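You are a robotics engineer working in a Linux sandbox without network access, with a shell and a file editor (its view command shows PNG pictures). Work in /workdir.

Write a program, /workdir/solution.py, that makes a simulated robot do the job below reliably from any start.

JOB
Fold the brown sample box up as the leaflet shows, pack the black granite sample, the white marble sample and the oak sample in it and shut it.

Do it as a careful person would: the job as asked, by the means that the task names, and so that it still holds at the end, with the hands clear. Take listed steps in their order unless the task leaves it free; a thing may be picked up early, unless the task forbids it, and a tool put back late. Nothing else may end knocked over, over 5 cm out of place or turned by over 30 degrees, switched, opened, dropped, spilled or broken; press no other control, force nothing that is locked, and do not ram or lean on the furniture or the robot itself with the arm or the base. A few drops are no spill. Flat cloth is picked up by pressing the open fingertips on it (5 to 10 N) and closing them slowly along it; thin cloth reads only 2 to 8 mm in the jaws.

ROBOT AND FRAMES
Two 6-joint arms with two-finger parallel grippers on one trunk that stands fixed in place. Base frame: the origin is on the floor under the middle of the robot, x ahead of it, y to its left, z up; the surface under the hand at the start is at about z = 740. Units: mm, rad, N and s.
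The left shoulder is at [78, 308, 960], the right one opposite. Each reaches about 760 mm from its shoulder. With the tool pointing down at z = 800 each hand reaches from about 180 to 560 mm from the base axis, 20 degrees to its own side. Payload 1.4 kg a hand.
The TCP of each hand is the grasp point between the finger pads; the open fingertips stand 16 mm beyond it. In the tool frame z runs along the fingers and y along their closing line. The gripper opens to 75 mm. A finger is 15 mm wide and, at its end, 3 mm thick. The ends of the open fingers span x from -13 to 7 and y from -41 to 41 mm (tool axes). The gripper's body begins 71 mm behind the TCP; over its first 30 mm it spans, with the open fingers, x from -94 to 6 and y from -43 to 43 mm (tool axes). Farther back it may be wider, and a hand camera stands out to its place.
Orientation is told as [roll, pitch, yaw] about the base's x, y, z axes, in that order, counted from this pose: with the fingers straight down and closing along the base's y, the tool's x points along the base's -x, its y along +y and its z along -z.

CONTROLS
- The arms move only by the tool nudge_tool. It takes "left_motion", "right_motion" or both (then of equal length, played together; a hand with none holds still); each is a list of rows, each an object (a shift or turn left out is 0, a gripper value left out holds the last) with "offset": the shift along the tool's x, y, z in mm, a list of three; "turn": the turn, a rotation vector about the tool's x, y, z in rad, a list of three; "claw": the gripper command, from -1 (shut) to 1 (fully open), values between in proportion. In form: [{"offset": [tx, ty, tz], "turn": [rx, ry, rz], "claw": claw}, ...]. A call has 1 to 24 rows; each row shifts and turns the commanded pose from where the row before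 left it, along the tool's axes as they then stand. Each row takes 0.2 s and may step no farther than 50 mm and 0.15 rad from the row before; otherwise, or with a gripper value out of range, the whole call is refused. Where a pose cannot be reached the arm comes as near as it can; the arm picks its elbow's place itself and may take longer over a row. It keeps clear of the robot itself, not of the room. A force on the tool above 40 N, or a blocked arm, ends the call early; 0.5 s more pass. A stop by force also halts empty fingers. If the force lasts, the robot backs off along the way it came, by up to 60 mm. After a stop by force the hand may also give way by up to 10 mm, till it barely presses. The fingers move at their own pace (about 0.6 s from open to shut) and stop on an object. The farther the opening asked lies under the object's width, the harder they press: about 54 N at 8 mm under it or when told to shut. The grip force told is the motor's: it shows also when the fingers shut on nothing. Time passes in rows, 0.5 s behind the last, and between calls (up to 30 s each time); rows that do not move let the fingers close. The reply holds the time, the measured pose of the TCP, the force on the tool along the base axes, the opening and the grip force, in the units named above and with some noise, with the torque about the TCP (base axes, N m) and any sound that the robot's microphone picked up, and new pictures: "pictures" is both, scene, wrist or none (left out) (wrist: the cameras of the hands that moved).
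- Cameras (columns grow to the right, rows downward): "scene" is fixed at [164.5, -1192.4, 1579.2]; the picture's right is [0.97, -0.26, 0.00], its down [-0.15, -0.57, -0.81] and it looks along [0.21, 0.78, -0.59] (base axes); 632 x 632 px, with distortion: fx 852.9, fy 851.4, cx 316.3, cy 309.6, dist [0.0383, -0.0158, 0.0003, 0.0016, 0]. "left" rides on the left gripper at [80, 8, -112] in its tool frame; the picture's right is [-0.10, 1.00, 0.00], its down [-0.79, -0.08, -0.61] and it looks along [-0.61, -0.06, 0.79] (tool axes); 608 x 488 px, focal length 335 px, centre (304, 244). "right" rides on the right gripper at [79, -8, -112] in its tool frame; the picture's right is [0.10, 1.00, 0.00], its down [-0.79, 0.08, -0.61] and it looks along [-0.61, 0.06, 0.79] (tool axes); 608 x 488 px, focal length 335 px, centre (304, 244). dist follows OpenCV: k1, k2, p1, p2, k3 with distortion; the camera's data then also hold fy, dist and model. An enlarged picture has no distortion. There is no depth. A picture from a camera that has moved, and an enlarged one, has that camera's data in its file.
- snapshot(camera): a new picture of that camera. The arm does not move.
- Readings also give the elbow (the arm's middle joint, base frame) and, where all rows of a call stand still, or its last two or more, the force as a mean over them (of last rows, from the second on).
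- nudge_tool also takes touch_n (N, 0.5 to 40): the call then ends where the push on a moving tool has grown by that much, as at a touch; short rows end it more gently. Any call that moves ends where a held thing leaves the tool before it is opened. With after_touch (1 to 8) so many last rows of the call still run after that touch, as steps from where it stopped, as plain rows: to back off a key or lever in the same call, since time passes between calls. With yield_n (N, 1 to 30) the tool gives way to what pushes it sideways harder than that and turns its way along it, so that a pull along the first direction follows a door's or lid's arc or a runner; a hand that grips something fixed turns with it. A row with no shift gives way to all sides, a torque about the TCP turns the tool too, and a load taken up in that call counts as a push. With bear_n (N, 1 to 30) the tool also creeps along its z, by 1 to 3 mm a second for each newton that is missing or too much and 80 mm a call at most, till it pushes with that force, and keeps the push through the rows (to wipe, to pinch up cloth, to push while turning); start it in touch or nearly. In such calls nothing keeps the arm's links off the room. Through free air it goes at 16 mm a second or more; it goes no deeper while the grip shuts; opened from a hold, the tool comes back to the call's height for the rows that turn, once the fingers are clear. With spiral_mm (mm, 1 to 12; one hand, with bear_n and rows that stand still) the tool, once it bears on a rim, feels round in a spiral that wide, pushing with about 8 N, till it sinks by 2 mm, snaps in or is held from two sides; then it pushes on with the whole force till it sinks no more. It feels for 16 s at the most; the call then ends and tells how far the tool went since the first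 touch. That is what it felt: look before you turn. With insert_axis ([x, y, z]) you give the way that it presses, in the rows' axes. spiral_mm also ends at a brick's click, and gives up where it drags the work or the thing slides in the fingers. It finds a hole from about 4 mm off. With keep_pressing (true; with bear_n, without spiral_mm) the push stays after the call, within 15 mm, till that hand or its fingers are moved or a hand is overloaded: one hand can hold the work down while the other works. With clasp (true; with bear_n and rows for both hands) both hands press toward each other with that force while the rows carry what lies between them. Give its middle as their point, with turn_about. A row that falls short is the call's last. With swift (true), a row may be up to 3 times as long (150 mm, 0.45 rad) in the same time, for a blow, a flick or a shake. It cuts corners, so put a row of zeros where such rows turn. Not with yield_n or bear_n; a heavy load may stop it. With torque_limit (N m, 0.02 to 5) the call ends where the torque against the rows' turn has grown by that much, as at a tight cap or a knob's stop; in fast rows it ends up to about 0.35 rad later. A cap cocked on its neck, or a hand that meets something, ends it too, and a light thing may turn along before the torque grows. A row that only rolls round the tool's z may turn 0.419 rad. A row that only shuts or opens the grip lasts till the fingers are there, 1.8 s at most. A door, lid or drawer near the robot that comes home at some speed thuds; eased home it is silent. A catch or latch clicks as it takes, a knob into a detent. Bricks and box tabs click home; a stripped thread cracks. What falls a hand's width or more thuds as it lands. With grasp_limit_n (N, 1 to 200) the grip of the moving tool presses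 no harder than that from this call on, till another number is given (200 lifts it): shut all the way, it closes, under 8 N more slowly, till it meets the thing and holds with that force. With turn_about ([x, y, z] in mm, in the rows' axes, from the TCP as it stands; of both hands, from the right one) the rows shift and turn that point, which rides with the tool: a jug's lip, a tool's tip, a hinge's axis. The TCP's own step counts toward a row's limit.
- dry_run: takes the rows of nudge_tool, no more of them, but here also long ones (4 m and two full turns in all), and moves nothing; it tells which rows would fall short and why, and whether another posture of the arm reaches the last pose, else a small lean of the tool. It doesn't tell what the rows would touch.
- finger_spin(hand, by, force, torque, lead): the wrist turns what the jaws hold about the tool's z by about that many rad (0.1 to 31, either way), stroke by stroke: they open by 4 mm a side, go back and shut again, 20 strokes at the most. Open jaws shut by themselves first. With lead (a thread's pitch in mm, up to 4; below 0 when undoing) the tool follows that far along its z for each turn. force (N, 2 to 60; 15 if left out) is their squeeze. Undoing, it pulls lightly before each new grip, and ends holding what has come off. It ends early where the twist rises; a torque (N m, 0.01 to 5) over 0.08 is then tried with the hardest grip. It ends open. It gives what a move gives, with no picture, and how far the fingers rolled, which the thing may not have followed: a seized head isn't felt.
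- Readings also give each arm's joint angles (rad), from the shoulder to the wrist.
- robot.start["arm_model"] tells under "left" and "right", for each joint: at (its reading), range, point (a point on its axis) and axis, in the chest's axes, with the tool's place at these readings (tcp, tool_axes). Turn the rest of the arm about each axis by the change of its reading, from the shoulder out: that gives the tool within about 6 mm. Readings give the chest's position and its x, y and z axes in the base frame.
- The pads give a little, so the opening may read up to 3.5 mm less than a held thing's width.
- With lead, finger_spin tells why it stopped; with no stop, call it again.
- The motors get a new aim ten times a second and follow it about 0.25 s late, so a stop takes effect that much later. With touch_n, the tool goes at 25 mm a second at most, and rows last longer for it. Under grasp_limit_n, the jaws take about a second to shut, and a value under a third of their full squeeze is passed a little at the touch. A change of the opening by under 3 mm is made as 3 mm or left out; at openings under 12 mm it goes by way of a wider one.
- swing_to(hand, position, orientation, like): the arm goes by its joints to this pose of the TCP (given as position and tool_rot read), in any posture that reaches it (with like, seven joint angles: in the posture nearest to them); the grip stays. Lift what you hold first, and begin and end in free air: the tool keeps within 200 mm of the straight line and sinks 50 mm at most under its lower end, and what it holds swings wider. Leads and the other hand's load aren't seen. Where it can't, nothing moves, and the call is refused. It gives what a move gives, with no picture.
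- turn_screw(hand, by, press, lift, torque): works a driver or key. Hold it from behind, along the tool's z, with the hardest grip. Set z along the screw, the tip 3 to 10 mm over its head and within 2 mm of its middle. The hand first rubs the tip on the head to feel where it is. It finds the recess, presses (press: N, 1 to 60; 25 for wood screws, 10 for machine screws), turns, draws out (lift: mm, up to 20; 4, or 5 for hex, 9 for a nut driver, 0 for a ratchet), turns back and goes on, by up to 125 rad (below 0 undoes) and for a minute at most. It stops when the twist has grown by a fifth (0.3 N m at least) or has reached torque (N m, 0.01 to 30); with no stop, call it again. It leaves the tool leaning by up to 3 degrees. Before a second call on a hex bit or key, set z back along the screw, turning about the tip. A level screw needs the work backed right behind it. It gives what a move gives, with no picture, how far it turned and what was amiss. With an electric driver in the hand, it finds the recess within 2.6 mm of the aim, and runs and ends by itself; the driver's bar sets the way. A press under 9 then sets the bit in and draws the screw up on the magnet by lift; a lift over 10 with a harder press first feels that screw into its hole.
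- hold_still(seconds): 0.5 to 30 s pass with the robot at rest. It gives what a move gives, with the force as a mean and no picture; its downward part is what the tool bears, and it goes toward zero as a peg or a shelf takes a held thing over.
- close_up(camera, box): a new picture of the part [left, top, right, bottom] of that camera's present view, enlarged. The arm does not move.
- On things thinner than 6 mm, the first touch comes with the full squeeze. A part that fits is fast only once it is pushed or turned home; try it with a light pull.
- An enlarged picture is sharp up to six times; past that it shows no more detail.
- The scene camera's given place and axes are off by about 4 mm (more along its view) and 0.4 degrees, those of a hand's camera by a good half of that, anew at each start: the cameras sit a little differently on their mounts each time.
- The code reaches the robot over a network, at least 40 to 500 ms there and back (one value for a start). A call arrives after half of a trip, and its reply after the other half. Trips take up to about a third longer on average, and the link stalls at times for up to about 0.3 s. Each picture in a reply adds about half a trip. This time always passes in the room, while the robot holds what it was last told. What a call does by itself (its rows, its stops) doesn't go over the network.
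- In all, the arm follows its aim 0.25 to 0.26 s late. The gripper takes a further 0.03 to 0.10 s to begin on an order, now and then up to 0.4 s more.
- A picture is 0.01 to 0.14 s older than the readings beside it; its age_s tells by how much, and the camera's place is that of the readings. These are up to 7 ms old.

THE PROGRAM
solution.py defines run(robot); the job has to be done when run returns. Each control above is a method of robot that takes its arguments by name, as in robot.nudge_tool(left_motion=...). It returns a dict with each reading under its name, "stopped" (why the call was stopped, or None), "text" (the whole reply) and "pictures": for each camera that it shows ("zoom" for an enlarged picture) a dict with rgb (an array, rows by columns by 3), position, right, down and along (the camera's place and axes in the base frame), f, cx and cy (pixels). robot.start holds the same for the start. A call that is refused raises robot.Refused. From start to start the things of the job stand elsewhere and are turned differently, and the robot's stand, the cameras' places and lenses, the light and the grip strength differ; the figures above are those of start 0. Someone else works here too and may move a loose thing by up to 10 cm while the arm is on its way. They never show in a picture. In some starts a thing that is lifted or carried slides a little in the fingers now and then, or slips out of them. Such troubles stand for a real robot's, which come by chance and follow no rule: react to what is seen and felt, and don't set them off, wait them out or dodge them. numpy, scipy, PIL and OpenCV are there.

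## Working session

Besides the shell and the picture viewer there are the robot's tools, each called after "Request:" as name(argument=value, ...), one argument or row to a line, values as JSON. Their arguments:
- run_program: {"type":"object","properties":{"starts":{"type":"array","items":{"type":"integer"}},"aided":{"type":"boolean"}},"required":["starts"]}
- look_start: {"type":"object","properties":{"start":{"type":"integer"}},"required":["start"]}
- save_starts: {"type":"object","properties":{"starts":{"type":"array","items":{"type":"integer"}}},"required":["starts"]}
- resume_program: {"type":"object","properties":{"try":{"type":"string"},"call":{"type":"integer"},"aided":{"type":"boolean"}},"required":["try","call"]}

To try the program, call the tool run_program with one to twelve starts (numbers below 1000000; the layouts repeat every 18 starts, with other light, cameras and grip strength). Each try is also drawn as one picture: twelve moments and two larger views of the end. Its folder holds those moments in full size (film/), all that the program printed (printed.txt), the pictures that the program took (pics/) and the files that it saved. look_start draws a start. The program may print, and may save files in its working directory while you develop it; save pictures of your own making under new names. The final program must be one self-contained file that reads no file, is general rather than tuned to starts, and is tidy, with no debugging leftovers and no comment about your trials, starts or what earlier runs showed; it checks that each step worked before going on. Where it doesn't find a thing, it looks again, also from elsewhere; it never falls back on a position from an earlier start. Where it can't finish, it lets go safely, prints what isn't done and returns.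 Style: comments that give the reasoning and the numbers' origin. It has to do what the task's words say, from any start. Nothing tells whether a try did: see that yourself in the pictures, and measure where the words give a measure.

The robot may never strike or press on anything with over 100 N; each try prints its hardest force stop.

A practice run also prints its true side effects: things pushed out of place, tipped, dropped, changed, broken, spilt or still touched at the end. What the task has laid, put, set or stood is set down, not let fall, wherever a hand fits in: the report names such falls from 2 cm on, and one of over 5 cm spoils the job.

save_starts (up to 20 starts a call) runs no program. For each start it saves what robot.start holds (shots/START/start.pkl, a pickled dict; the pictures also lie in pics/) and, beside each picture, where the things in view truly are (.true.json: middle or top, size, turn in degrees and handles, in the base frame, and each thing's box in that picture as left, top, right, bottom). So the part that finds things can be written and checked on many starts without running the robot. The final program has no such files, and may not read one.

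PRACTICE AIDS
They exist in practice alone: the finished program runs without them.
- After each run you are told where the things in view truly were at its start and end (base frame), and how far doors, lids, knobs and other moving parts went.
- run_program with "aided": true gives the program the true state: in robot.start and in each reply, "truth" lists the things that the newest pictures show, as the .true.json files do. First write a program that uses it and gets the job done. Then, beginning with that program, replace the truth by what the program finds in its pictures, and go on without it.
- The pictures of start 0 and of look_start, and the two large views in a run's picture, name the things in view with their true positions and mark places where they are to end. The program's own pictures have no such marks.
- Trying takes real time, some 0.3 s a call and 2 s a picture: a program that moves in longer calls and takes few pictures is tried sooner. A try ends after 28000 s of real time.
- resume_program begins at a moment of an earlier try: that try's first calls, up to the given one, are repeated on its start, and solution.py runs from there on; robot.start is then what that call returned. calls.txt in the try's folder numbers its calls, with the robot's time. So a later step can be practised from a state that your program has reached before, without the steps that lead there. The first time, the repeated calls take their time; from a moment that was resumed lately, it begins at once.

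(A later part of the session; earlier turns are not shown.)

```bash
cd /workdir && cat src/m_moves.py
```

```text
# ---------------------------------------------------------------- small moves
def withdraw(rig, h, height=75):
    """Straight up, till the fingertips are over the walls; at the end of the arm's reach the tool tips outward."""
    arm = rig.arms[h]
    p, R = arm.true(arm.aim)
    if p[2] < TABLE + height - 5:
        rig.play({h: rig.line(h, [(p + 4 * EZ, R)], step=4) + rig.line(h, [above(arm, p, R, TABLE + height - p[2])], step=15)}, rest=0)


def above(arm, p, R, lift):
    Rs = rots(unit(cross(p - arm.base, EZ)), np.arange(0, 40, 2.0)) @ R
    room = arm.ik(p + lift * EZ, Rs)[1]
    return p + lift * EZ, Rs[np.argmax(room >= min(0.04, room.max()))]


def reach(rig, goals, blocks):
    """Bring the hands, one after the other, to goals {hand: (tip, R, claw)}."""
    for h, (p, R, claw) in goals.items():
        arm = rig.arms[h]
        q = arm.ik(*above(arm, p, R, 0))[0]
        move_to(rig, h, q, claw, blocks, stay=h != next(iter(goals)))
        if np.linalg.norm(rig.error(h)) > 6:
            rig.anchor(h)
            rig.play({h: [(q, claw, None)]})


def touch(rig, h, p, R):
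    """Set the fingertips down on what lies at p. A push given before they are down would swing the soft wrist aside."""
    arm = rig.arms[h]
    rig.play({h: rig.line(h, [(p + 10 * EZ, R), (p + 7 * EZ, R)], step=15)})
    arm.learn()
    rig.play({h: [(arm.ik(p + k * EZ, R)[0], arm.claw, None) for k in (5, 2.5, 0, -2, -4)]})
    return arm.true()


def hold_down(rig, h, p, R, force=16):
    arm, level = rig.arms[h], p[2]
    p, R = touch(rig, h, p, R)
    if p[2] > level + 8:
        raise Failed("the holding hand doesn't get down to the card")
    rig.play({h: [(arm.ik(p - 1.2 * f * EZ, R)[0], arm.claw, -f * force * EZ) for f in (0.3, 0.7, 1)]}, rest=0)


def clear_of(rig, h, q, blocks):
    if rig.gap(h, q, 75, fixed=False).min() < 25:
        park(rig, other(h), blocks)


def drag(rig, box, goal):
    """Slide the flat blank along with the fingertips on it."""
    way = np.r_[goal[:2] - box.pose[:2], 0]

    def pose(t, x, turn, tilt):
        R = Rz(turn) @ Ry(tilt) @ DOWN
        return box.at(x, -40, CARD + lowest(R)) + t * way, R
    options = pose_grid((-30, 0, 30), range(0, 360, 30), (-20, 0, 20))
    cost, h, option, q = choose(rig, options, lambda *o: [pose(0, *o), pose(1, *o)], lambda x, turn, tilt: 0.2 * abs(x) + 0.5 * abs(tilt), 60, box.blocks())
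    yield cost
    arm = rig.arms[h]
    p, R = pose(0, *option)
    clear_of(rig, h, q, box.blocks())
    reach(rig, {h: (p + 70 * EZ, R, claw_of(60))}, box.blocks())
    glance(rig, h, {})
    hold_down(rig, h, p, R, 7)
    p, R = arm.true(arm.aim)
    rig.play({h: rig.line(h, [(p + way - 2 * EZ, R)], step=10, push=7 * (0.3 * unit(way) - EZ))})
    rig.play({h: [(arm.ik(*arm.true())[0], arm.claw, -7 * EZ)]})
    withdraw(rig, h)
    look(rig, Box(box.pose + way, box.angles), {}, [h])


def wall_grip(box, wall, lean, v, tilt, flip):
    """Jaws round a wall, 20 mm over its crease."""
    return box.on(wall, 20, v, 3.5 * (wall == "front")), leaning(unit(box.frames[wall][1][:, 2] * [1, 1, 0]), lean, tilt * flip, flip)


GRIPS = [(v, tilt, flip) for v in (-30, 30) for tilt in (-20, 0) for flip in (1, -1)]


def carry(rig, box, goal, walls=(*SIDES, "front")):
    """Take the box by a wall that stands and slide it to the goal. A side wall is set upright on the way."""
    walls = [name for name in walls if box.angles[name] > (35 if name in rig.done else 65) and (name in SIDES or rig.clicked)]

    def pose(t, angle, wall, follow, *grip):
        b = Box(box.pose + t * (goal - box.pose), box.angles | {wall: angle or box.angles[wall]})
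        return wall_grip(b, wall, follow * (b.angles[wall] - 90), *grip)
    options = [(wall, follow, *grip) for wall in walls for follow in (0, 0.5, 1) for grip in GRIPS]
    if options:
        cost, h, option, q = choose(rig, options, lambda *o: [pose(0, None, *o), pose(0.5, 90, *o), pose(1, 90, *o)],
                                    lambda wall, follow, v, tilt, flip: 0.3 * abs(tilt) + 0.3 * (1 - follow) * (90 - box.angles[wall])
                                    + (30 * (wall == "front") if rig.clicked else 8 * ("upright " + wall in rig.done)), 45, near=box.blocks(), lift=55)
    if not options or cost > AWKWARD and (goal != box.pose)[:2].any():
        yield from drag(rig, box, goal)
        return
    yield cost
    arm, wall = rig.arms[h], option[0]
    p, R = pose(0, None, *option)
    clear_of(rig, h, q, box.blocks())
    reach(rig, {h: (p - 55 * R[:, 2], R, claw_of(40 if box.angles[wall] > 65 else 60))}, box.blocks())
    box = glance(rig, h, {} if rig.clicked else {wall: (30, 90)})
    rig.play({h: rig.line(h, [pose(0, None, *option)], step=15)}, rest=0)
    rig.play({h: [(arm.aim, -1, None)]}, rest=8, grasp_limit_n=10)
    upright = 90 if rig.clicked else 93
    option = (wall, 1, *option[2:])
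    n = math.ceil(np.linalg.norm((goal - box.pose) * [1, 1, 4]) / 16)
    rig.play({h: rig.line(h, [pose(0, upright, *option)], step=15)
              + [(arm.ik(*pose(t, upright, *option))[0], -1, None) for t in np.linspace(0, 1, n + 1)[1:]]}, rest=max(1, 12 - n))
    rig.play({h: [(arm.aim, claw_of(40), None)]}, grasp_limit_n=200)
    withdraw(rig, h)
    if look(rig, Box(goal, box.angles | dict.fromkeys(rig.loose, 81)), rig.loose, [h]).angles[wall] > 75 - 3 * rig.setbacks:
        rig.done.add("upright " + wall)


def set_upright(rig, box, side):
    return carry(rig, box, box.pose, [side])


# ---------------------------------------------------------------- folding
def stroke(rig, box, name, top, dwell, enough):
    panel = PANELS[name]
    L = panel.length + (name == "top") * PANELS["inner"].length
    rest = max(0, box.angles[name] + (name == "top") * box.angles["inner"])
    flat = rest < 9 or name == "top"
    edge = L * cosd(rest) + 1.5 * sind(rest)
    inside = min(68 - edge, (16, 16, 22, 22)[rig.setbacks % 4] if flat else 35)
    wide = min(inside + edge + (7 if flat else 14), 75)
    lean0 = 2.7 if flat else 2

    def crease():
        o, Rp = box.folded(dict.fromkeys(lineage(name), 0)).frames[name]
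        return o, Rp[:, 0], Rp[:, 1]

    def pose(v, lean, tilt, flip):
        R = leaning(e, lean, tilt, flip)
        return o + v * along - inside * e + flip * R[:, 1] * wide / 2 + (1.5 + 6.4 * abs(R[2, 0])) * EZ, R
    o, e, along = crease()
    cost, h, (v, tilt, flip, end), q = choose(
        rig, pose_grid((-15, 0, 15), range(-25, 26, 5), (1, -1), (-44, -39, -34)),
        lambda v, tilt, flip, end: [pose(v, lean, tilt, flip) for lean in (lean0, end)],
        lambda v, tilt, flip, end: 0.1 * abs(v) + 0.9 * abs(tilt) + 2 * (44 + end), wide, box.blocks([name, *lineage(name)]), press=20)
    yield cost
    arm = rig.arms[h]

    def row(lean, width, claw, press, share=1.0, pull=0.0, deep=0.0):
        R = rv(cross(EZ, e) * math.radians(lean)) @ R0
        half = flip * R[:, 1] * width / 2
        return arm.ik(heel + half - deep * EZ, R)[0], claw_of(claw), np.r_[-press * EZ - pull * e, cross(half, share * press * EZ)]
    p, R = pose(v, lean0, tilt, flip)
    clear_of(rig, h, q, box.blocks())
    reach(rig, {h: (p + 72 * EZ, R, claw_of(wide))}, box.blocks())
    box = glance(rig, h, {name: (0, 36 if name == "top" else min(111, 3 * rest + 60))})
    o, e, along = crease()
    p, R0 = touch(rig, h, *pose(v, lean0, tilt, flip))
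    heel = p - flip * R0[:, 1] * arm.width / 2
    if flat:
        rig.play({h: [row(0, arm.width, 0 if t == 1 else wide, 20 * t, 0.5, deep=1.2 * t) for t in (0.3, 0.7, 1)]}, rest=8,
                 grasp_limit_n=(12, 9, 12, 9, 15)[rig.setbacks % 5])
    else:
        rig.play({h: [row(0, w, 0, 15 * t, deep=1.2 * t) for w, t in zip(np.linspace(wide, inside + edge, 4), (0.3, 0.7, 1, 1))]}, rest=6, grasp_limit_n=7)
    p, R0 = arm.true()
    heel, w = p - flip * R0[:, 1] * arm.width / 2, arm.width
    d, turn = max(0, w - edge) if rest < 50 else (o - heel) @ e, end - lean0
    slope = math.degrees(math.atan2(L * sind(rest), w))

    def width_at(lean):
        return (d * cosd(slope - lean) + math.sqrt(max(0, L * L - (d * sind(slope - lean)) ** 2))) * cosd(slope) + w - d - edge
    last = max(5, d * cosd(end) + L * cosd(top + end) + 2 if top + end <= 90 else (d * sind(top) + 3) / sind(top + end))
    if rest >= 50:
        rig.play({h: [row(lean, x, last, 17, 1, 1) for lean, x in zip(np.linspace(0, turn, 9), np.linspace(w, last, 9))]})
    elif w > edge - 6:
        rig.play({h: [row(lean, width_at(lean), last, 20 if flat else 17, 1, 0 if flat else 3.5) for lean in np.linspace(0, turn, 10)]},
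                 rest=3)
    else:
        turn = 0
    if turn and last + 7 < arm.width < L - 8 and not flat:
        rig.play({h: [row(turn, x, last, f) for x, f in zip(np.linspace(arm.width, last, 5), (3, 7, 11, 15, 15))]}, grasp_limit_n=15)
    doubled = turn and arm.width < L - 8 and not flat
    if doubled:
        rig.call("hold_still", seconds=dwell)
    rig.play({h: [row(turn, x, x, 10) for x in np.linspace(arm.width, wide, 4)[1:]] + [row(lean, wide, wide, 4) for lean in np.linspace(turn, 0, 4)[1:]]},
             rest=0, grasp_limit_n=200)
    withdraw(rig, h)
    box = look(rig, box.folded({name: min(85, 2 * rest + 15)}), rig.loose, [h])
    if box.angles[name] > enough - (6 + 2 * rig.setbacks if doubled and rest > 36 else 0.7 * rig.setbacks):
        rig.done.add(name)


def fold_ear(rig, box, name):
    panel, top = PANELS[name], 158 + 5 * ("back" in name) + 2 * min(rig.setbacks, 2)
    side, start = panel.parent, box.angles[name]
    v = -6 * np.sign(box.frames[name][1][2, 1])

    def sweep(first, last, n):
        return [box.folded({name: a}) for a in np.linspace(first, last, n)]

    def out(b):
        return panel.length - np.interp(b.angles[name], [0, 60], [7, 17])
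    few = sweep(start, top, 5)
    way, tilt = rig.rng.uniform(0, 2 * math.pi, 500), rig.rng.uniform(0, 30, 500)
    tools = rots(np.c_[np.cos(way), np.sin(way), 0 * way], tilt) @ rots(EZ, rig.rng.uniform(0, 360, 500)) @ DOWN
    # The slanted edge of the fingers overhangs by 41 degrees, so it must not be what pushes.
    slanted = np.maximum(0, -(tools[:, :, 0] @ A([b.frames[name][1][:, 2] for b in few]).T).min(1) - 0.25)
    spots = A([box.at(x, y, CARD) for x in (-45, 0, 45) for y in (-240, -190, -140, 70, 110, 150)])
    spots = spots[np.linalg.norm(spots - few[2].on(name, panel.length), axis=1) > 100]

    def behind(R):
        return against(box, name, out(box), v, R) - 12 * unit(box.frames[name][1][:, 2] * [1, 1, 0])
    cost, h, k, (ph, Rh) = stance(rig, np.stack([behind(tools) + 50 * EZ, behind(tools)] + [against(b, name, out(b), v, tools) for b in few[1:]], 1),
                                  tools[:, None], 0.7 * tilt + 150 * slanted,
                                  spots,
                                  box.blocks([name, side]), box.blocks() + few[-1].blocks())
    yield cost
    arm, R = rig.arms[h], tools[k]
    reach(rig, {other(h): (ph + 70 * EZ, Rh, claw_of(60)), h: (behind(R) + 50 * EZ, R, -1)}, box.blocks())
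    box = glance(rig, h, {side: (45, 90), name: (0, 120)})
    hold_down(rig, other(h), ph, Rh, 10)
    rig.done.discard("upright " + side)
    rig.play({h: rig.line(h, [(behind(R), R)], step=15) + [(arm.ik(against(b, name, out(b), v, R), R)[0], -1, 0.6 * b.frames[name][1][:, 2])
                                                          for b in sweep(start, top, math.ceil((top - start) / 11) + 1)]}, rest=12)
    rig.play({h: [(arm.ik(against(b, name, out(b), v, R), R)[0], -1, None) for b in sweep(top, 65, 5)]}, rest=0)
    withdraw(rig, h)
    withdraw(rig, other(h))
    if look(rig, box.folded({name: 85, side: 76}), rig.loose, HANDS).angles[name] > (75 if "front" in name else 84) - rig.setbacks:
        rig.done.add(name)


# Folds of the front wall, its top and the inner wall; the jaws' opening; the tool's outward lean; its push along y and z.
ROLL = A([(0, 4, 0, 0, 38, -1, 0), (2, 22, 4, 0, 38, -.5, 1), (12, 33, 8, 0, 38, -.7, 1), (30, 33, 8, 40, 38, -1, .7), (50, 33, 8, 56, 38, -1, 0),
          (70, 33, 8, 56, 38, -1, -.3), (88, 34, 8, 56, 38, -1, -.6), (89, 52, 12, 56, 32, -.7, -1.5), (88, 60, 30, 52, 20, 0, -2.5),
          (88, 55, 62, 44, 10, .3, -2.5), (88, 55, 85, 36, 4, .5, -2.5), (88, 55, 97, 29, 0, .5, -2)], float)
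# Once these creases are bent, the outer finger raises the wall instead: y and z of its tip, and the rest as above.
ROLL_AGAIN = A([(142, 6, 75, 38, 0, 0), (128, 6, 75, 38, -1.5, 0), (119, 14, 75, 38, -1.5, 0), (113, 23, 75, 38, -1.5, 0),
                (106, 30, 75, 38, -1.5, 0), (97, 36, 75, 38, -1.5, 0), (88, 41, 75, 38, -2, 0), (84, 45, 66, 38, -2, .5),
                (84, 46, 44, 38, -2, .5), (84, 43, 42, 36, -2, 0), (84, 40, 37, 22, -2, -1), (84, 36, 32, 8, -1.5, -2.5),
                (85, 26, 29, 0, -1, -2)])
PINCH_X, PALM_TILT, PALM = -60, 26, A([-88, 0, -87.0])


def roll_path(box, setbacks):
    """Rows of y and z of the leading fingertip, 12 mm from the inner wall's edge, followed by the last columns of ROLL."""
    if box.angles["top"] + box.angles["inner"] > (70, 70, 70, 58, 82)[setbacks % 5]:
        return A([(y - width * cosd(lean), z + width * sind(lean), width, lean, *push) for y, z, width, lean, *push in ROLL_AGAIN])
    least = [0, 17 + 1.1 * box.angles["top"], 8 + 1.1 * box.angles["inner"]]
    path = [(188, 5, 0, 38, 0, 0)]
    for row in ROLL:
        folds = np.maximum(row[:3], np.minimum(least, 62) * (10 < row[0] and row[2] < 40))
        path.append((*Box([0, 0, 0], dict(zip(("front", "top", "inner"), folds))).on("inner", 34)[1:] + [0, 1 - TABLE], *row[3:]))
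    return A(path)


def astride(box, flip, y, z, width, lean=0, x=PINCH_X, tilt=PALM_TILT, twist=0):
    """Jaws across the front wall, with the inner fingertip at y and z. As the tool comes upright it shifts to where it will pinch."""
    R = leaning(box.R[:, 1], lean, tilt * flip, flip) @ Rz(twist * lean / 38)
    return box.at(np.interp(lean, (10, 38), (PINCH_X, x)) * flip, y, z) + flip * R[:, 1] * width / 2, R


def press_past_ears(rig, h, flip, tilt):
    arm, box = rig.arms[h], rig.box
    for stiffness in (0.14, 0.19, 0.24, 0.28, 0.32, 0.36, 0.38):
        z = arm.height()
        if z < 27:
            break
        y = np.interp(z, [25, 35, 45], [56, 49, 43])
        push = stiffness * z * box.R @ [0, max(3, 48 - z) / 60, -1]
        rig.play({h: [(arm.ik(*astride(box, flip, y, z + dz, 88 - y, tilt=tilt))[0], claw_of(88 - y), t * push)
                      for dz, t in [(8, 0)] * (5 if z > 35 else 0) + [(0, 0.3), (-3, 0.7), (-6, 1), (-6, 1), (-6, 1), (-6, 0.5)]]})
    if arm.height() > 33:
        rig.done -= {"upright " + side for side in SIDES}
        raise Failed("the inner wall rests on an ear")


def click_home(rig, h, flip, tilt):
    arm, box = rig.arms[h], rig.box
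    X, Y = box.R[:, 0], box.R[:, 1]

    def press(f, y, width, rest, up=3, **kw):
        p, R = astride(box, flip, y, low, 0)
        F = -f * (EZ + 0.1 * Y)
        push = np.r_[F, cross(R @ PALM, F)] if f else None
        rig.play({h: [(arm.ik(p + (F / 12 if f else up * EZ) * k, R)[0], claw_of(width), push) for k in (0.9, 1)]}, rest=rest, **kw)
    rig.go(h, *astride(box, flip, 56, min(21, arm.height()), 28, tilt=tilt), claw=claw_of(28), rest=4, grasp_limit_n=20)
    if arm.width > 35 or rig.error(h) @ Y > 14:
        raise Failed("the inner wall doesn't turn down")
    slide = 0
    for _ in range(3):
        slide -= np.clip(0.15 * rig.error(h) @ X, -2, 2)
        rig.go(h, *astride(box, flip, 56, 21, 28), step=15, claw=claw_of(31), push=slide * X + 1.5 * EZ, rest=2, grasp_limit_n=200)
        if abs(rig.error(h) @ X) < 10:
            break
    rig.play({h: [(arm.ik(*astride(box, flip, 56, z, 28))[0], arm.claw, None) for z in (16, 11)]})
    if arm.height() > 28:
        raise Failed("the hand doesn't come down on the wall")
    low = np.clip(arm.height(), 13, 19)
    press(14, 70, 28, 1)
    press(24, 70, 28, 1)
    press(24, 70, 37, 10)
    for attempt in range(4):
        press(0, 78 if attempt else 70, arm.width, 1)
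        press(0, 78, 0, 5, grasp_limit_n=25)
        for _ in range(6):
            if arm.width > 12:
                press(0, 78, arm.width + 4, 2, 7, grasp_limit_n=200)
                press(0, 78, 0, 8, 7)
        if not 6 < arm.width < 20:
            raise Failed("the jaws don't shut on the double wall")
        press(14, 78, 0, 1, grasp_limit_n=25)
        press(24, 78, 0, 1)
        press(24, 78, 9.4, 6, grasp_limit_n=200)
        press(24, 78, 22, 6)
        if rig.clicked:
            break
    press(0, 78, 30, 1)


def roll_front(rig, box):
    path = roll_path(box, rig.setbacks)
    options = pose_grid((1, -1), (PINCH_X, -20, 30), (-20, -10, 0, 10, 20), (-20, 0, 20))
    table = [[astride(box, flip, *k[:4], *way) for k in path[[0, 5, 7, 9, 11]]] + [astride(box, flip, 56, 20, 28)] for flip, *way in options]
    ps, Rs = A([[p for p, R in row] for row in table]), A([[R for p, R in row] for row in table])
    cost, h, k, (ph, Rh) = stance(rig, ps, Rs, np.abs(options[:, 1:] - [PINCH_X, 0, 0]) @ [0.15, 0.4, 0.3],
                                  patch(box, "base", (-66, -50), (-30, 0, 30)), [], box.blocks(["front", "top", "inner"]), 45, 40)
    yield cost - 20
    arm, (flip, *way) = rig.arms[h], options[k]
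    first, R = astride(box, flip, *path[0, :4], *way)
    reach(rig, {other(h): (ph + 70 * EZ, Rh, claw_of(40)), h: (first + 65 * EZ, R, claw_of(path[0, 2]))}, box.blocks())
    box = glance(rig, h, {"front": (0, 90), "top": (0, 90), "inner": (0, 110)} | dict.fromkeys(SIDES, (45, 90)))
    hold_down(rig, other(h), ph, Rh)
    first, R = astride(box, flip, *path[0, :4], *way)
    rig.play({h: rig.line(h, [(first + box.R @ [0, 8, 25], R), (first + box.R @ [0, 4, 2], R)], step=15)})
    arm.learn()
    path = np.vstack([np.linspace(a, b, 4)[1:] for a, b in zip(path[:-1], path[1:])])
    rig.play({h: [(arm.ik(*astride(box, flip, *k[:4], *way))[0], claw_of(k[2]), box.R @ [0, *k[4:]]) for k in path]})
    press_past_ears(rig, h, flip, way[1])
    for tilt in (way[1], PALM_TILT):
        if not rig.clicked:
            click_home(rig, h, flip, tilt)
    if not rig.clicked:
        raise Failed("the tabs don't click")
    withdraw(rig, h, 120)
    withdraw(rig, other(h))
    look(rig, box, rig.loose, HANDS)


def behind_lid(b, lean, tilt, flip, back=22):
    """Shut fingers on the lid's outer face, or hooked under its edge while it overhangs more than they lean."""
    Y = b.R[:, 1]
    R = leaning(-Y, np.interp(b.angles["back"] + b.angles["lid"], [50, 110], [38, lean]), tilt, flip)
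    corner = b.on("lid", PANELS["lid"].length, 0, -CARD / 2)
    hooked = corner + min(22, (corner[2] - TABLE - 6) / -R[2, 2]) * R[:, 2] + 6 * unit(-Y + (Y @ R[:, 2]) * R[:, 2])
    flat = b.on("lid", PANELS["lid"].length - back, 0, -CARD / 2 - 2)
    return (flat if back > 22 or (hooked - flat) @ b.frames["lid"][1][:, 2] > 0 else hooked), R


def raise_lid(rig, box):
    Y = box.R[:, 1]
    turns = ((box.angles["back"], box.angles["lid"], 62), (0, 0, 95), (25, 0, 70), (55, 0, 50))

    def grip(back, lid, flap, tilt, flip):
        return box.folded({"back": back, "lid": lid, "flap": flap}).on("flap", 14), leaning(Y, back + lid + flap - 90, tilt, flip)

    def lift(back, tilt, flip):
        return behind_lid(box.folded({"back": back, "lid": np.interp(back, [10, 90], [0, 20])}), 20, -tilt, -flip)
    options = [(tilt, flip) for tilt in (-20, -10, 0, 10, 20) for flip in (1, -1)]
    table = [[grip(*turn, *o) for turn in turns] + [lift(11, *o), lift(90, *o)] for o in options]
    ps, Rs = A([[p for p, R in row] for row in table]), A([[R for p, R in row] for row in table])
    cost, h, k, (ph, Rh) = stance(rig, ps, Rs, 0.5 * np.abs(options)[:, 0], patch(box, "base", (0, 20, 40), (-30, 0, 30)), [],
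                                  box.folded({"back": 0, "lid": 0}).blocks(["flap"]), 40)
    yield cost
    option = options[k]
    arm = rig.arms[h]
    (p, R), lid = grip(*turns[0], *option), box.frames["lid"][1]
    reach(rig, {other(h): (ph + 70 * EZ, Rh, claw_of(60)), h: (p + lid @ [22, 0, 60], R, claw_of(50))}, box.blocks())
    box = glance(rig, h, {"back": (0, 60), "lid": (0, 45), "flap": (24, 75)})
    hold_down(rig, other(h), ph, Rh, 14)
    p, R = grip(*turns[0], *option)
    rig.play({h: rig.line(h, [(p + lid @ [22, 0, 4], R)], step=15)}, rest=0)
    rig.play({h: rig.line(h, [(p, R)], step=3, claw=-1)}, rest=4, grasp_limit_n=10)
    rig.play({h: rig.line(h, [grip(*turns[1], *option)], step=15)}, rest=8)
    rig.play({h: [(arm.ik(*grip(*turn, *option))[0], -1, 3 * (sind(turn[0]) * EZ - cosd(turn[0]) * Y))
                  for turn in [*np.linspace(turns[1], turns[2], 7)[1:], *np.linspace(turns[2], turns[3], 8)[1:]]]}, rest=8)
    rig.play({h: rig.line(h, [grip(20, 0, 50, *option)], step=25)}, rest=0)
    rig.play({h: [(arm.aim, claw_of(45), None)]}, grasp_limit_n=200)
    p, R = arm.true(arm.aim)
    p1, R1 = lift(11, *option)
    rig.play({h: rig.line(h, [(p - 40 * R[:, 2], R)], step=20)}, rest=0)
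    rig.go(h, p1 - 70 * Y + 40 * EZ, R1, step=25, claw=-1, rest=0)
    rig.play({h: rig.line(h, [(p1 - 40 * Y, R1), (p1, R1)], step=12)
              + [(arm.ik(*lift(back, *option))[0], -1, None) for back in np.linspace(16, 90, 13)]}, rest=15)
    rig.play({h: [(arm.ik(*lift(back, *option))[0], -1, None) for back in (84, 71, 58, 46, 33)]}, rest=0)
    p, R = arm.true(arm.aim)
    rig.go(h, p - 45 * Y + 10 * EZ, R, step=25, rest=0)
    withdraw(rig, other(h))
    box = look(rig, box.folded({"back": 36, "lid": 10, "flap": 45}), rig.loose, [other(h)])
    if box.angles["back"] > 20:
        rig.done.add("back wall")


# How far the lid is still open (degrees) and how far its flap is folded, while the left hand tucks it in.
TUCK = A([(19, 45), (21, 70), (23, 100), (17, 105)], float)


def shut_lid(rig, box):
    Y, lid = box.R[:, 1], np.clip(box.angles["lid"], 15, 50)
    turns = [*np.linspace((box.angles["back"] - 8, box.angles["lid"]), (92, lid), 8), *np.linspace((92, lid), (90, 90 - TUCK[0, 0]), 12)[1:]]

    def on_lid(back, lid, *option):
        return behind_lid(box.folded({"back": back, "lid": lid}), 30, *option, np.interp(back + lid, [100, 125], [22, 58]))

    def on_flap(rise, flap, tilt, flip):
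        R = leaning(Y, 18, tilt, flip)
        edge = box.folded({"back": 90, "lid": 90 - rise, "flap": flap}).on("flap", PANELS["flap"].length, 0, -CARD / 2)
        return edge + 14 * R[:, 2] + 42 * flip * R[:, 1], R
    options = [(tilt, flip) for tilt in (-20, -10, 0, 10, 20) for flip in (1, -1)]
    cost, h, option, q = choose(rig, options, lambda *o: [on_lid(*turn, *o) for turn in [*turns[::6], (90, 90)]],
                                lambda tilt, flip: 0.3 * abs(tilt), 0, hands=["right"])
    more, g, tuck, q = choose(rig, options, lambda *o: [on_flap(*k, *o) for k in TUCK], lambda tilt, flip: 0.5 * abs(tilt), 75, hands=["left"])
    yield cost + more
    arm, mate = rig.arms[h], rig.arms[g]
    (p, R), (pf, Rf) = on_lid(*turns[0], *option), on_flap(*TUCK[0], *tuck)
    reach(rig, {g: (pf + 25 * Y + 15 * EZ, Rf, 1), h: (p - 40 * Y + 20 * EZ, R, -1)}, box.blocks())
    box = glance(rig, g, {"back": (30, 93), "lid": (0, 105), "flap": (24, 105)})
    rig.play({h: rig.line(h, [(p, R)], step=15) + [(arm.ik(*on_lid(*turn, *option))[0], -1, None) for turn in turns]})
    if rig.error(h)[2] > 12:
        raise Failed("the lid doesn't come down")
    arm.learn()
    rig.go(g, on_flap(*TUCK[0], *tuck)[0] + 10 * Y, Rf)
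    mate.learn()

    def together(first, last, n, push):
        way = np.linspace(first, last, n + 1)[1:]
        rig.play({g: [(mate.ik(*on_flap(*k, *tuck))[0], 1, -push * Y) for k in way],
                  h: [(arm.ik(*on_lid(90, 90 - k[0], *option))[0], -1, 1.5 * Y - EZ) for k in way]})
    push = 2.0
    together(TUCK[0], TUCK[1], 5, push)
    together(TUCK[1], TUCK[2], 6, push)
    for attempt in range(4):
        lack = rig.error(g) @ Y
        if lack < 2:
            break
        push += min(0.15 * lack, 1.5)
        together(TUCK[2], TUCK[2], 2, push)
    together(TUCK[2], TUCK[3], 5, push)
    for press in (3, 6, 9, 12):
        rig.play({h: [(arm.ik(*on_lid(90, 76 + press / 3, *option))[0], -1, 2 * Y - press * EZ)]}, rest=2)
        if arm.tip()[2] < on_lid(90, 80, *option)[0][2]:
            break
    p, R = mate.true()
    rig.play({g: rig.line(g, [(p - 40 * R[:, 2] + 4 * Y, R)], step=6) + [(mate.ik(p - 45 * R[:, 2] + 30 * Y, R)[0], 1, None)],
              h: [(arm.ik(*on_lid(90, lid, *option))[0], -1, 2 * Y - 2 * EZ) for lid in np.linspace(82, 91, 8)]})
    for press in (3, 4, 5.5, 7, 9):
        if rig.error(h)[2] > 0:
            rig.play({h: [(arm.aim, -1, 2 * Y - press * EZ)]}, rest=2)
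    rig.call("hold_still", seconds=12)
    p, R = arm.true(arm.aim)
    rig.play({h: rig.line(h, [(p + 30 * EZ, R)], step=5) + [(arm.ik(*on_lid(90, lid, *option))[0], -1, None) for lid in range(65, -1, -13)]})
    rig.go(h, *on_lid(50, 20, *option), step=25)
    box = look(rig, box.folded({"back": 88, "lid": 90, "flap": 90}), rig.loose, [g])
    if box.angles["back"] > 77 and box.angles["back"] + box.angles["lid"] > 172:
        rig.done.add("lid")
```

```bash
cd /workdir && cat src/a_geo.py src/b_arm.py src/c_rig.py src/d_box.py
```

```text
import collections
import math
import re

import cv2
import numpy as np
from scipy.ndimage import map_coordinates
from scipy.optimize import least_squares
from scipy.spatial.transform import Rotation

A = np.array
DOWN = np.diag([-1.0, 1.0, -1.0])
HANDS = ("left", "right")
EX, EY, EZ = np.eye(3)


def rv(v):
    """Rotation matrix of a rotation vector."""
    x, y, z = v
    a = math.sqrt(x * x + y * y + z * z)
    if a < 1e-12:
        return np.eye(3)
    K = A([[0, -z, y], [z, 0, -x], [-y, x, 0]]) / a
    return np.eye(3) + math.sin(a) * K + (1 - math.cos(a)) * K @ K


def logr(R):
    """Rotation vector of a rotation matrix."""
    w = A([R[2, 1] - R[1, 2], R[0, 2] - R[2, 0], R[1, 0] - R[0, 1]]) / 2
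    s, c = math.sqrt(w @ w), (R[0, 0] + R[1, 1] + R[2, 2] - 1) / 2
    if c < -0.99:
        return Rotation.from_matrix(R).as_rotvec()
    return w if s < 1e-9 else w * math.atan2(s, c) / s


def Rx(deg):
    return rv(EX * math.radians(deg))


def Ry(deg):
    return rv(EY * math.radians(deg))


def Rz(deg):
    return rv(EZ * math.radians(deg))


def from_rpy(rpy):
    return Rotation.from_euler("xyz", rpy).as_matrix() @ DOWN


def to_rpy(R):
    return Rotation.from_matrix(R @ DOWN).as_euler("xyz")


def unit(v):
    return v / (np.linalg.norm(v, axis=-1, keepdims=True) + 1e-12)


def sind(deg):
    return math.sin(math.radians(deg))


def cosd(deg):
    return math.cos(math.radians(deg))


def cross(a, b):
    return a[..., [1, 2, 0]] * b[..., [2, 0, 1]] - a[..., [2, 0, 1]] * b[..., [1, 2, 0]]


def rots(axis, deg):
    return Rotation.from_rotvec(np.radians(deg)[..., None] * axis).as_matrix()


def pose_grid(*ranges):
    return np.stack(np.meshgrid(*ranges, indexing="ij"), -1).reshape(-1, len(ranges)).astype(float)


# ---------------------------------------------------------------- one arm
JOINTS = [0, 1, 3, 4, 5, 6]  # the third reading is a dummy
# Link lengths, from robot.start["arm_model"] turned to all-zero readings.
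SHOULDER_OUT, SHOULDER_Z, UPPER, FORE, FORE_BEND, WRIST = 20.0, 960.0, 264.0, 252.24, 0.2402, 74.0
ROLL_OFFSET, HAND, TIP = 44.0, 182.3, 16.0
KP = A([80, 80, 80, 10, 10, 10.0])
STICK = np.radians([0.35, 0.5, 0.45, 0.8, 0.8, 0.75])
STICK_PER_NM = np.radians([0, 0.09, 0.09, 0.38, 0.2, 0])
DROOP = np.radians([0, -0.1, 0, 0, 0, 0])
BACKLASH = np.radians([0.14, 0.05, 0.04, 0.06, 0.10, 0.09])
SAG = np.radians([0, 0.08, 0.1, 0.25, 0.3, 0.1])
MASS = A([1.5, 1.0, 0.45, 0.4, 0.8])
LINK_RADII = A([36.0] * 5 + [46] + [40] + [35] * 5 + [45] + [38, 36, 36])
HAND_BALLS = A([[-44, 0, -181, 34], [-44, 0, -151, 30], [-44, 0, -121, 30]]
               + [[x, y, -94, 13] for x in (-84, -45, -4) for y in (-31, 0, 31)]
               + [[5, 3, -133, 10], [30, 5, -132, 8], [55, 7, -131, 8], [84, 8, -133, 18]], float)
FINGER_BALLS = A([[0, 1, -4, 4], [-4, 2, -16, 8], [-12, 3, -36, 13], [-6, 8, -64, 13], [-36, 8, -60, 14], [-62, 9, -73, 11],
                  [-84, 9, -76, 10]], float)


def dot(a, b):
    return (a * b).sum(-1)


class Arm:
    """Kinematics; poses are those of the point midway between the fingertips. All of it takes stacks of poses."""

    def __init__(self, name, start):
        self.name, self.side = name, 1 if name == "left" else -1
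        self.base = A([60.0, 300.0 * self.side, SHOULDER_Z])
        self.lim = A(start["arm_model"][name]["range"])[JOINTS]
        self.lim[2, 0] = 0.45
        cam = start["pictures"][name]
        R = from_rpy(start[name + "_tool_rot"])
        self.cam_p = R.T @ (cam["position"] - A(start[name + "_position"])) - TIP * EZ
        U, _, V = np.linalg.svd(R.T @ np.c_[cam["right"], cam["down"], cam["along"]])
        self.cam_R, self.f, self.centre = U @ V, cam["f"], A([cam["cx"], cam["cy"]])
        self.shape = cam["rgb"].shape[:2]
        self.cal, self.cast = np.zeros(21), np.zeros(2)
        self.lag = np.zeros(6)
        self.q = A(start["arm_model"][name]["at"])[JOINTS]
        self.claw = 1.0
        self.read(start)
        self.resync()

    def resync(self):
        self.cmd, self.aim, self.way, self.flex = self.q.copy(), self.q.copy(), np.zeros(6), np.zeros(6)
        self.trim = np.zeros((2, 6))
        self.synced, self.push = False, None

    def chain(self, q):
        """Tip, tool axes, and each joint's point and axis."""
        s = -self.side
        q = [q[..., i, None] for i in range(6)]
        out = np.cos(s * q[0]) * EX + np.sin(s * q[0]) * EY
        ey = np.cos(s * q[0]) * EY - np.sin(s * q[0]) * EX

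        def way(a):
            return out * np.sin(a) + EZ * np.cos(a)
        pitch = q[1] + q[2] + q[3]
        P1 = self.base + SHOULDER_OUT * out
        P2 = P1 + UPPER * way(q[1])
        P3 = P2 + FORE * way(q[1] + q[2] - FORE_BEND)
        P4 = P3 + WRIST * way(pitch)
        ex = way(pitch + math.pi / 2)
        z = s * np.cos(q[4]) * ey + np.sin(q[4]) * way(pitch)
        x = ex * np.cos(q[5]) + s * cross(z, ex) * np.sin(q[5])
        return (P4 + ROLL_OFFSET * x + HAND * z, np.stack([x, cross(z, x), z], -1),
                np.stack([self.base + 0 * out, P1, P2, P3, P4, P4], -2), np.stack([s * EZ + 0 * out, ey, ey, ey, s * ex, s * z], -2))

    def fk(self, q):
        return self.chain(q)[:2]

    def jac(self, q):
        p, R, P, W = self.chain(q)
        return np.vstack([cross(W, p - P).T, W.T])

    def weight(self, q):
        """The torques (N m) of the links' weight."""
        p, R, P, W = self.chain(q)
        com = np.concatenate([(P[..., 1:5, :] + P[..., 2:6, :]) / 2, (p + R @ [-44, 0, -116])[..., None, :]], -2)
        above = np.triu(np.ones((6, 6)))[:, 1:] * MASS * 9.81e-3
        d = above @ com - above.sum(1)[:, None] * P
        return W[..., 1] * d[..., 0] - W[..., 0] * d[..., 1]

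    def bend(self, q, cal=None):
        """What the true joint angles have over the read ones: offsets, and sag under the links' weight."""
        cal = self.cal if cal is None else cal
        return cal[:6] + SAG * self.weight(q) * (1 + cal[[12, 12, 13, 14, 14, 14]])

    def true(self, q=None, cal=None):
        """The pose that the fingertips truly have at these readings, or now."""
        q = self.q + self.lag - self.flex if q is None else q
        cal = self.cal if cal is None else cal
        p, R = self.fk(q + self.bend(q, cal))
        stand = rv(cal[18:])
        return self.base + cal[15:18] + (p - self.base) @ stand.T, stand @ R

    def camera(self, p, R, cal=None):
        cal = self.cal if cal is None else cal
        return p + R @ (self.cam_p + cal[6:9]), R @ rv(cal[9:12]) @ self.cam_R

    def ik(self, p, R):
        """Joint readings that truly give this pose, and how far (rad) they keep from their limits."""
        s, stand = -self.side, rv(self.cal[18:])
        x, z = R[..., 0] @ stand, R[..., 2] @ stand
        w = (p - self.base - self.cal[15:18]) @ stand - ROLL_OFFSET * x - HAND * z
        az = np.arctan2(w[..., 1], w[..., 0])[..., None]
        out, ey = np.cos(az) * EX + np.sin(az) * EY, np.cos(az) * EY - np.sin(az) * EX
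        pitch = np.arctan2(dot(z, out), z[..., 2]) % (2 * math.pi)
        ex = out * np.cos(pitch)[..., None] - EZ * np.sin(pitch)[..., None]
        r, h = dot(w, out) - SHOULDER_OUT - WRIST * np.sin(pitch), w[..., 2] - WRIST * np.cos(pitch)
        c = (r * r + h * h - UPPER ** 2 - FORE ** 2) / (2 * UPPER * FORE)
        elbow = np.arccos(np.clip(c, -1, 1))
        q1 = np.arctan2(r, h) - np.arctan2(FORE * np.sin(elbow), UPPER + FORE * np.cos(elbow))
        q = np.stack([s * az[..., 0], q1, elbow + FORE_BEND, pitch - q1 - elbow - FORE_BEND,
                      np.arccos(np.clip(s * dot(z, ey), -1, 1)), np.arctan2(s * dot(cross(z, ex), x), dot(ex, x))], -1)
        q = q - self.bend(q - self.cal[:6])
        return q, np.minimum(q - self.lim[:, 0], self.lim[:, 1] - q).min(-1) - np.maximum(c - 1, 0)

    def balls(self, q, width):
        """The arm as spheres (centres, radii): links, wrist motors, gripper, camera, fingers."""
        p, R, P, W = self.chain(q)
        P = [P[..., i, None, :] for i in range(6)]
        fore, t = P[3] - P[2], np.linspace(0, 1, 7)[:, None]
        knee = P[3] - 245 / FORE * (fore * math.cos(FORE_BEND) + cross(W[..., 2, None, :], fore) * math.sin(FORE_BEND))
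        motor = W[..., 4, None, :] * self.side
        finger = FINGER_BALLS + [0, width / 2, 0, 0]
        hand = np.vstack([HAND_BALLS * [1, self.side, 1, 1], finger, finger * [1, -1, 1, 1]])
        C = np.concatenate([P[1] + t[1:] * (P[2] - P[1]), knee + t * (P[3] - knee), (P[3] + P[4]) / 2 + 20 * motor,
                            P[4] + 39 * motor, P[4] + 64 * motor, hand[:, :3] @ np.swapaxes(R, -1, -2) + p[..., None, :]], -2)
        return C, np.r_[LINK_RADII, hand[:, 3]]

    def read(self, reply):
        # The pose is told more finely than the joint angles, so it refines them.
        q = A(reply[self.name + "_joint angles"])[JOINTS]
        p, R = self.fk(q)
        told = from_rpy(reply[self.name + "_tool_rot"])
        w = A([1, 1, 1, 500, 500, 500.0]) / 0.25
        e = np.r_[A(reply[self.name + "_position"]) + TIP * told[:, 2] - p, logr(told @ R.T)] * w
        J = self.jac(q) * w[:, None]
        q = q + np.linalg.solve(J.T @ J + np.eye(6) / 0.001 ** 2, J.T @ e)
        self.lag = np.clip(self.lag - (q - self.q), -BACKLASH, BACKLASH)
        self.q = q
        self.width = reply[self.name + "_grip_width"]
        self.grip = reply[self.name + "_finger_force"]
        self.force = A(reply[self.name + "_wrist_force"])

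    def tip(self):
        return self.true()[0]

    def height(self):
        return self.tip()[2] - TABLE

    def load(self, q, push):
        """Joint torques (N m) with which the tip pushes so (N, and N mm)."""
        return np.zeros(6) if push is None else self.jac(q)[:len(push)].T @ push * 1e-3

    def pressing(self, q, force):
        """The joint command with which the tip presses down so hard at q: it is what the robot checks for collisions."""
        p, R, P, W = self.chain(q)
        return q - force * 1e-3 * cross(W, p[..., None, :] - P)[..., 2] / KP

    def command(self, q, push):
        """Joint command that brings the joints to q against their friction while the tip pushes."""
        torque = self.load(q, push)
        flex = 0.4 * SAG * torque
        self.way = np.clip(self.way + (q + flex - self.aim - self.flex) / np.radians(0.06), -1, 1)
        self.aim, self.flex = q, flex
        stick = STICK + STICK_PER_NM * np.abs(torque - self.weight(q))
        trim = (self.trim[0] * (1 - self.way) + self.trim[1] * (1 + self.way)) / 2
        cmd = q + flex + self.way * stick + trim + DROOP + torque / KP
        return np.clip(cmd, self.lim[:, 0] - [0, 0, 0.12, 0, 0, 0] + 0.01, self.lim[:, 1] - 0.01)

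    def rows(self, q, claw):
        """The rows of nudge_tool that lead from each of these joint commands to the next."""
        p, R = self.fk(q)
        p = p - TIP * R[..., 2]
        return [{"offset": ((p[k + 1] - p[k]) @ R[k]).tolist(), "turn": logr(R[k].T @ R[k + 1]).tolist(), "claw": float(claw)}
                for k in range(len(q) - 1)]

    def learn(self):
        """At rest in free air: what a joint lacks of its aim it will lack again nearby, when it goes the same way."""
        lack = np.clip(self.aim - self.q, -0.015, 0.015)
        self.trim += np.outer([1, 1], lack) * np.where(np.outer([-1, 1], self.way) > -0.5, 1, 0.3)
        self.aim = self.aim - lack


# ---------------------------------------------------------------- both arms
TABLE = 740.0


def block(centre, half, R=np.eye(3)):
    return A(centre, float), A(half, float), R


PLATE = block([-20, 0, 823], [168, 430, 23])  # what the arms stand on


def distance(C, r, centre, half, R):
    """Least distance of spheres from a block."""
    d = np.maximum(np.abs((C - centre) @ R) - half, 0)
    return (np.sqrt(dot(d, d)) - r).min(-1)


PACE = A([400, 400, 400, 300, 250, 250])


def claw_of(width):
    return width / 37.5 - 1


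def other(h):
    return "left" if h == "right" else "right"


class Failed(Exception):
    pass


class Moved(Exception):
    pass


class Rig:
    def __init__(self, robot):
        self.robot = robot
        self.arms = {h: Arm(h, robot.start) for h in HANDS}
        self.leaflet = []
        self.rng = np.random.default_rng(0)
        self.box = self.firm = self.clear = None
        self.samples, self.loose, self.done = {}, {}, set()
        self.setbacks, self.lost_at = 0, None
        self.clicked = self.rechecked = False

    def call(self, name, **kw):
        try:
            r = getattr(self.robot, name)(**kw)
        except self.robot.Refused as refusal:
            raise Failed("%s was refused: %s" % (name, refusal))
        if "left_position" in r:
            for arm in self.arms.values():
                arm.read(r)
            self.clicked |= "click" in r["text"]
        return r

    def anchor(self, h):
        """Rows are relative to a commanded pose that is never told; swing_to sets it outright."""
        arm = self.arms[h]
        q = arm.q.copy()
        p, R = arm.fk(q)
        try:
            self.call("swing_to", hand=h, position=(p - TIP * R[:, 2]).tolist(), orientation=to_rpy(R).tolist(),
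                      like=np.insert(q, 2, 0).tolist())
        except Failed:
            return
        arm.resync()
        arm.cmd, arm.synced = q, True

    def play(self, tracks, rest=1, **kw):
        """tracks: hand -> list of (joints, claw, push), one a row."""
        n = max(len(t) for t in tracks.values()) + rest
        tracks = {h: list(t) + [t[-1]] * (n - len(t)) for h, t in tracks.items()}
        cmds = {}
        for h, t in tracks.items():
            arm = self.arms[h]
            cmds[h] = A([arm.cmd] + [arm.command(q, f) for q, c, f in t])
            arm.cmd, arm.claw, arm.push = cmds[h][-1], *t[-1][1:]
        rows, step_of = {h: [] for h in tracks}, []
        for i in range(n):
            for parts in range(1, 99):
                new = {h: self.arms[h].rows(np.linspace(q[i], q[i + 1], parts + 1), tracks[h][i][1]) for h, q in cmds.items()}
                if all(np.linalg.norm(r["offset"]) < 48 and np.linalg.norm(r["turn"]) < 0.145 for rs in new.values() for r in rs):
                    break
            step_of += [i] * parts
            for h in tracks:
                rows[h] += new[h]
        size = math.ceil(len(step_of) / math.ceil(len(step_of) / 24))
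        for i in range(0, len(step_of), size):
            r = self.call("nudge_tool", **{h + "_motion": rs[i:i + size] for h, rs in rows.items()}, **kw)
            if r["stopped"] or "out of reach" in r["text"]:
                pressing = {h: [(arm.aim, arm.claw, arm.push)] for h, arm in self.arms.items() if arm.push is not None}
                for arm in self.arms.values():
                    arm.resync()
                if "left the tool" not in r["text"]:
                    raise Failed("the move was cut short")
                row = re.search(r"in row (\d+)", r["text"])
                k = step_of[min(i + (int(row[1]) - 1 if row else size), len(step_of) - 1)]
                return self.play(pressing | {h: t[k:] for h, t in tracks.items()}, rest=0, **kw)

    def line(self, h, poses, step=8.0, claw=None, push=None):
        """Track that takes the fingertips in straight lines through poses [(tip, R), ...]."""
        arm = self.arms[h]
        p, R = arm.true(arm.aim)
        claw = arm.claw if claw is None else claw
        ps, Rs = [], []
        for p1, R1 in poses:
            w = logr(R1 @ R.T)
            n = max(1, math.ceil(max(np.linalg.norm(p1 - p), np.linalg.norm(w) * 200) / step - 0.01))
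            ps += [p + (p1 - p) * k / n for k in range(1, n + 1)]
            Rs += [rv(w * k / n) @ R for k in range(1, n + 1)]
            p, R = A(p1, float), R1
        q = arm.ik(A(ps), A(Rs))[0]
        return [(qk, claw, push) for qk in np.clip(q, arm.lim[:, 0], arm.lim[:, 1])]

    def go(self, h, p, R, step=8.0, claw=None, push=None, **kw):
        return self.play({h: self.line(h, [(A(p, float), R)], step, claw, push)}, **kw)

    def standing(self):
        """Blocks for what stands on the table: the leaflet, and the samples till it is their turn."""
        return self.leaflet + [block([x, y, TABLE + 16], [30, 25, 16], Rz(turn)) for x, y, turn in self.samples.values() if "back wall" not in self.done]

    def gap(self, h, q, width, others=None, blocks=(), fingers=True, fixed=True):
        """Least distance from the arm at q to the other arm (at others: joints and width), the plate and the blocks."""
        C, r = self.arms[h].balls(q, width)
        mate = self.arms[other(h)]
        out = np.full(C.shape[:-2], 999.0)
        for qo, wo in [(mate.aim, mate.width)] if others is None else others:
            Co, ro = mate.balls(qo, wo)
            d2 = dot(C, C)[..., None] + dot(Co, Co)[..., None, :] - 2 * C @ np.swapaxes(Co, -1, -2)
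            out = np.minimum(out, (np.sqrt(np.maximum(d2, 0)) - r[:, None] - ro).min((-1, -2)) - 20)
        if fixed:
            arm, n = self.arms[h], None if fingers else -2 * len(FINGER_BALLS)
            gaps = [out, distance(C[..., 6:, :], r[6:], *PLATE) - 25, distance(C[..., 13:, :], r[13:], *block(arm.base - 15 * EZ, 20 * EZ)) - 70]
            C = arm.balls(q + arm.cal[:6], width)[0][..., 6:, :] + arm.cal[15:18]
            gaps += [distance(C, r[6:], *part) for part in self.standing()] + [distance(C[..., :n, :], r[6:n], *part) for part in blocks]
            out = np.min(gaps, axis=0)
        return out

    def routes(self, h, goal, width, blocks=()):
        """Joint paths to goal that keep 12 mm clear, or as clear as its ends: straight, or by random via points."""
        arm = self.arms[h]
        start = arm.aim
        blocks = [block([0, 0, TABLE - 20], [2000, 2000, 45]), *blocks]
        need = min(12, self.gap(h, A([start, goal]), width, blocks=blocks).min() - 2)

        def free(a, b):
            t = np.linspace(0, 1, 24)[:, None, None]
            return self.gap(h, a + t * (b - a), width, blocks=blocks).min(0) >= need
        if free(start[None], goal[None])[0]:
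            yield [goal]
        for spread in (0.2, 0.35, 0.5, 0.7):
            t = self.rng.uniform(0, 1, (60, 1))
            via = np.clip(start + t * (goal - start) + self.rng.normal(0, spread, (60, 6)), arm.lim[:, 0] + 0.1, arm.lim[:, 1] - 0.1)
            first, second = via[free(start[None], via)], via[free(via, goal[None])]
            options = [[a, goal] for a in first if (a == second).all(1).any()]
            if not options and len(second):
                options = [[a, b, goal] for a in first[:12] for b in second[free(a[None], second)]]
            yield from sorted(options, key=lambda o: np.linalg.norm(np.diff([start] + o, axis=0) * PACE, axis=1).sum())[:3]

    def travel(self, h, goal, claw=None, blocks=(), rest=1):
        arm = self.arms[h]
        claw = arm.claw if claw is None else claw
        if not arm.synced:
            self.anchor(h)
        arm.trim *= 0.5
        if claw < arm.claw and self.gap(h, goal, arm.width) < 15:
            self.play({h: [(arm.aim, claw, None)]}, rest=2)
        for route in self.routes(h, goal, max(arm.width, (claw + 1) * 37.5), blocks):
            path = [arm.aim]
            for q in route:
                path += list(np.linspace(path[-1], q, 2 + int((np.abs(q - path[-1]) * PACE).max() / 35))[1:])
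            few = A([arm.cmd] + path[:0:-math.ceil(len(path) / 24)][::-1])
            if "fall short" not in self.call("dry_run", **{h + "_motion": arm.rows(few, claw)})["text"]:
                return self.play({h: [(q, claw, None) for q in path[1:]]}, rest=rest)
        raise Failed("no free way for the %s arm" % h)

    def error(self, h):
        arm = self.arms[h]
        return arm.tip() - arm.true(arm.aim)[0]


# ---------------------------------------------------------------- the box
# Box frame: origin on the table under the middle of the base, y toward the front wall, x away from the robot.
CARD = 3.0
SHAPES = {  # name: parent, middle of the crease, way out from it, outline; all as they lie in the flat blank
    "base": (None, (0, 0), (0, 1), [(-91.5, -81.5), (91.5, -81.5), (91.5, 81.5), (-91.5, 81.5)]),
    "front": ("base", (0, 81.5), (0, 1), [(-92.5, 81.5), (92.5, 81.5), (92.5, 128.5), (-92.5, 128.5)]),
    "top": ("front", (0, 128.5), (0, 1), [(-88.2, 128.5), (88.2, 128.5), (88.2, 135.5), (-88.2, 135.5)]),
    "inner": ("top", (0, 135.5), (0, 1), [(-88.2, 135.5), (88.2, 135.5), (85.4, 181.3), (-85.4, 181.3)]),
    "back": ("base", (0, -81.5), (0, -1), [(-91, -128.5), (91, -128.5), (91, -81.5), (-91, -81.5)]),
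    "lid": ("back", (0, -128.5), (0, -1), [(-86.8, -281.8), (86.8, -281.8), (86.8, -128.5), (-86.8, -128.5)]),
    "flap": ("lid", (0, -281.8), (0, -1), [(-70, -319.6), (70, -319.6), (81.5, -281.8), (-81.5, -281.8)]),
    "far side": ("base", (91.5, 0), (1, 0), [(91.5, -78.5), (138, -78.5), (138, 78.5), (91.5, 78.5)]),
    "far front ear": ("far side", (115, 78), (0, 1), [(94.6, 78), (136, 78), (136, 119), (126, 138.8), (94.6, 138.8)]),
    "far back ear": ("far side", (115, -78), (0, -1), [(94.6, -131.5), (126, -131.5), (136, -112.5), (136, -78), (94.6, -78)]),
    "far wing": ("lid", (86.5, -205), (1, 0), [(86.5, -275), (125, -259.8), (125, -177.3), (119.3, -165.6), (110.3, -150.5),
                                               (102, -140.5), (93.3, -135.2), (86.5, -135)]),
}
for _name, (_parent, _at, _out, _outline) in list(SHAPES.items()):
    if "far" in _name:
        SHAPES[_name.replace("far", "near")] = (_parent.replace("far", "near"), (-_at[0], _at[1]), (-_out[0], _out[1]),
                                                [(-x, y) for x, y in _outline[::-1]])


class Panel:
    """A panel's own axes: u out from its crease, v along the crease, w the way it folds (the face inside the box)."""

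    def __init__(self, name):
        self.parent, at, out, outline = SHAPES[name]
        self.at = A([*at, CARD / 2])
        self.axes = np.c_[A([*out, 0.0]), A([-out[1], out[0], 0.0]), EZ]
        self.outline = (A(outline) - at) @ self.axes[:2, :2]
        self.lo, self.hi = self.outline.min(0), self.outline.max(0)
        self.length = self.hi[0]


PANELS = {name: Panel(name) for name in SHAPES}
NAMES = list(PANELS)
SIDES, WINGS = ("far side", "near side"), ("far wing", "near wing")
EARS = ("far back ear", "near back ear", "far front ear", "near front ear")
LATCHED = {"front": 89.4, "top": 88, "inner": 91.5, "far side": 89, "near side": 89, "far front ear": 90, "near front ear": 90}


class Box:
    """Where the box stands (x, y, turn in degrees) and how far each crease is folded."""

    def __init__(self, pose, angles=None):
        self.pose = A(pose, float)
        self.angles = {name: 0.0 for name in PANELS} | (angles or {})
        self.o, self.R = A([pose[0], pose[1], TABLE]), Rz(pose[2])
        self.frames = {}
        for name, panel in PANELS.items():
            if panel.parent:
                o, R = self.frames[panel.parent]
                parent = PANELS[panel.parent]
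                o, R = o + R @ ((panel.at - parent.at) @ parent.axes), R @ parent.axes.T
            else:
                o, R = self.o + panel.at, self.R
            self.frames[name] = o, R @ panel.axes @ Ry(-self.angles[name])
        self.origins, self.axes = (A(part) for part in zip(*self.frames.values()))

    def folded(self, angles):
        return Box(self.pose, self.angles | angles)

    def at(self, x, y, z=0.0):
        return self.o + self.R @ [x, y, z]

    def on(self, name, u, v=0.0, w=0.0):
        o, R = self.frames[name]
        return o + R @ [u, v, w]

    def blocks(self, without=()):
        """The panels that stand up from the table."""
        out = []
        for name, panel in PANELS.items():
            if name not in without and self.on(name, panel.length)[2] > TABLE + 8:
                out.append(block(self.on(name, *(panel.lo + panel.hi) / 2), [*(panel.hi - panel.lo) / 2, CARD / 2], self.frames[name][1]))
        return out
```

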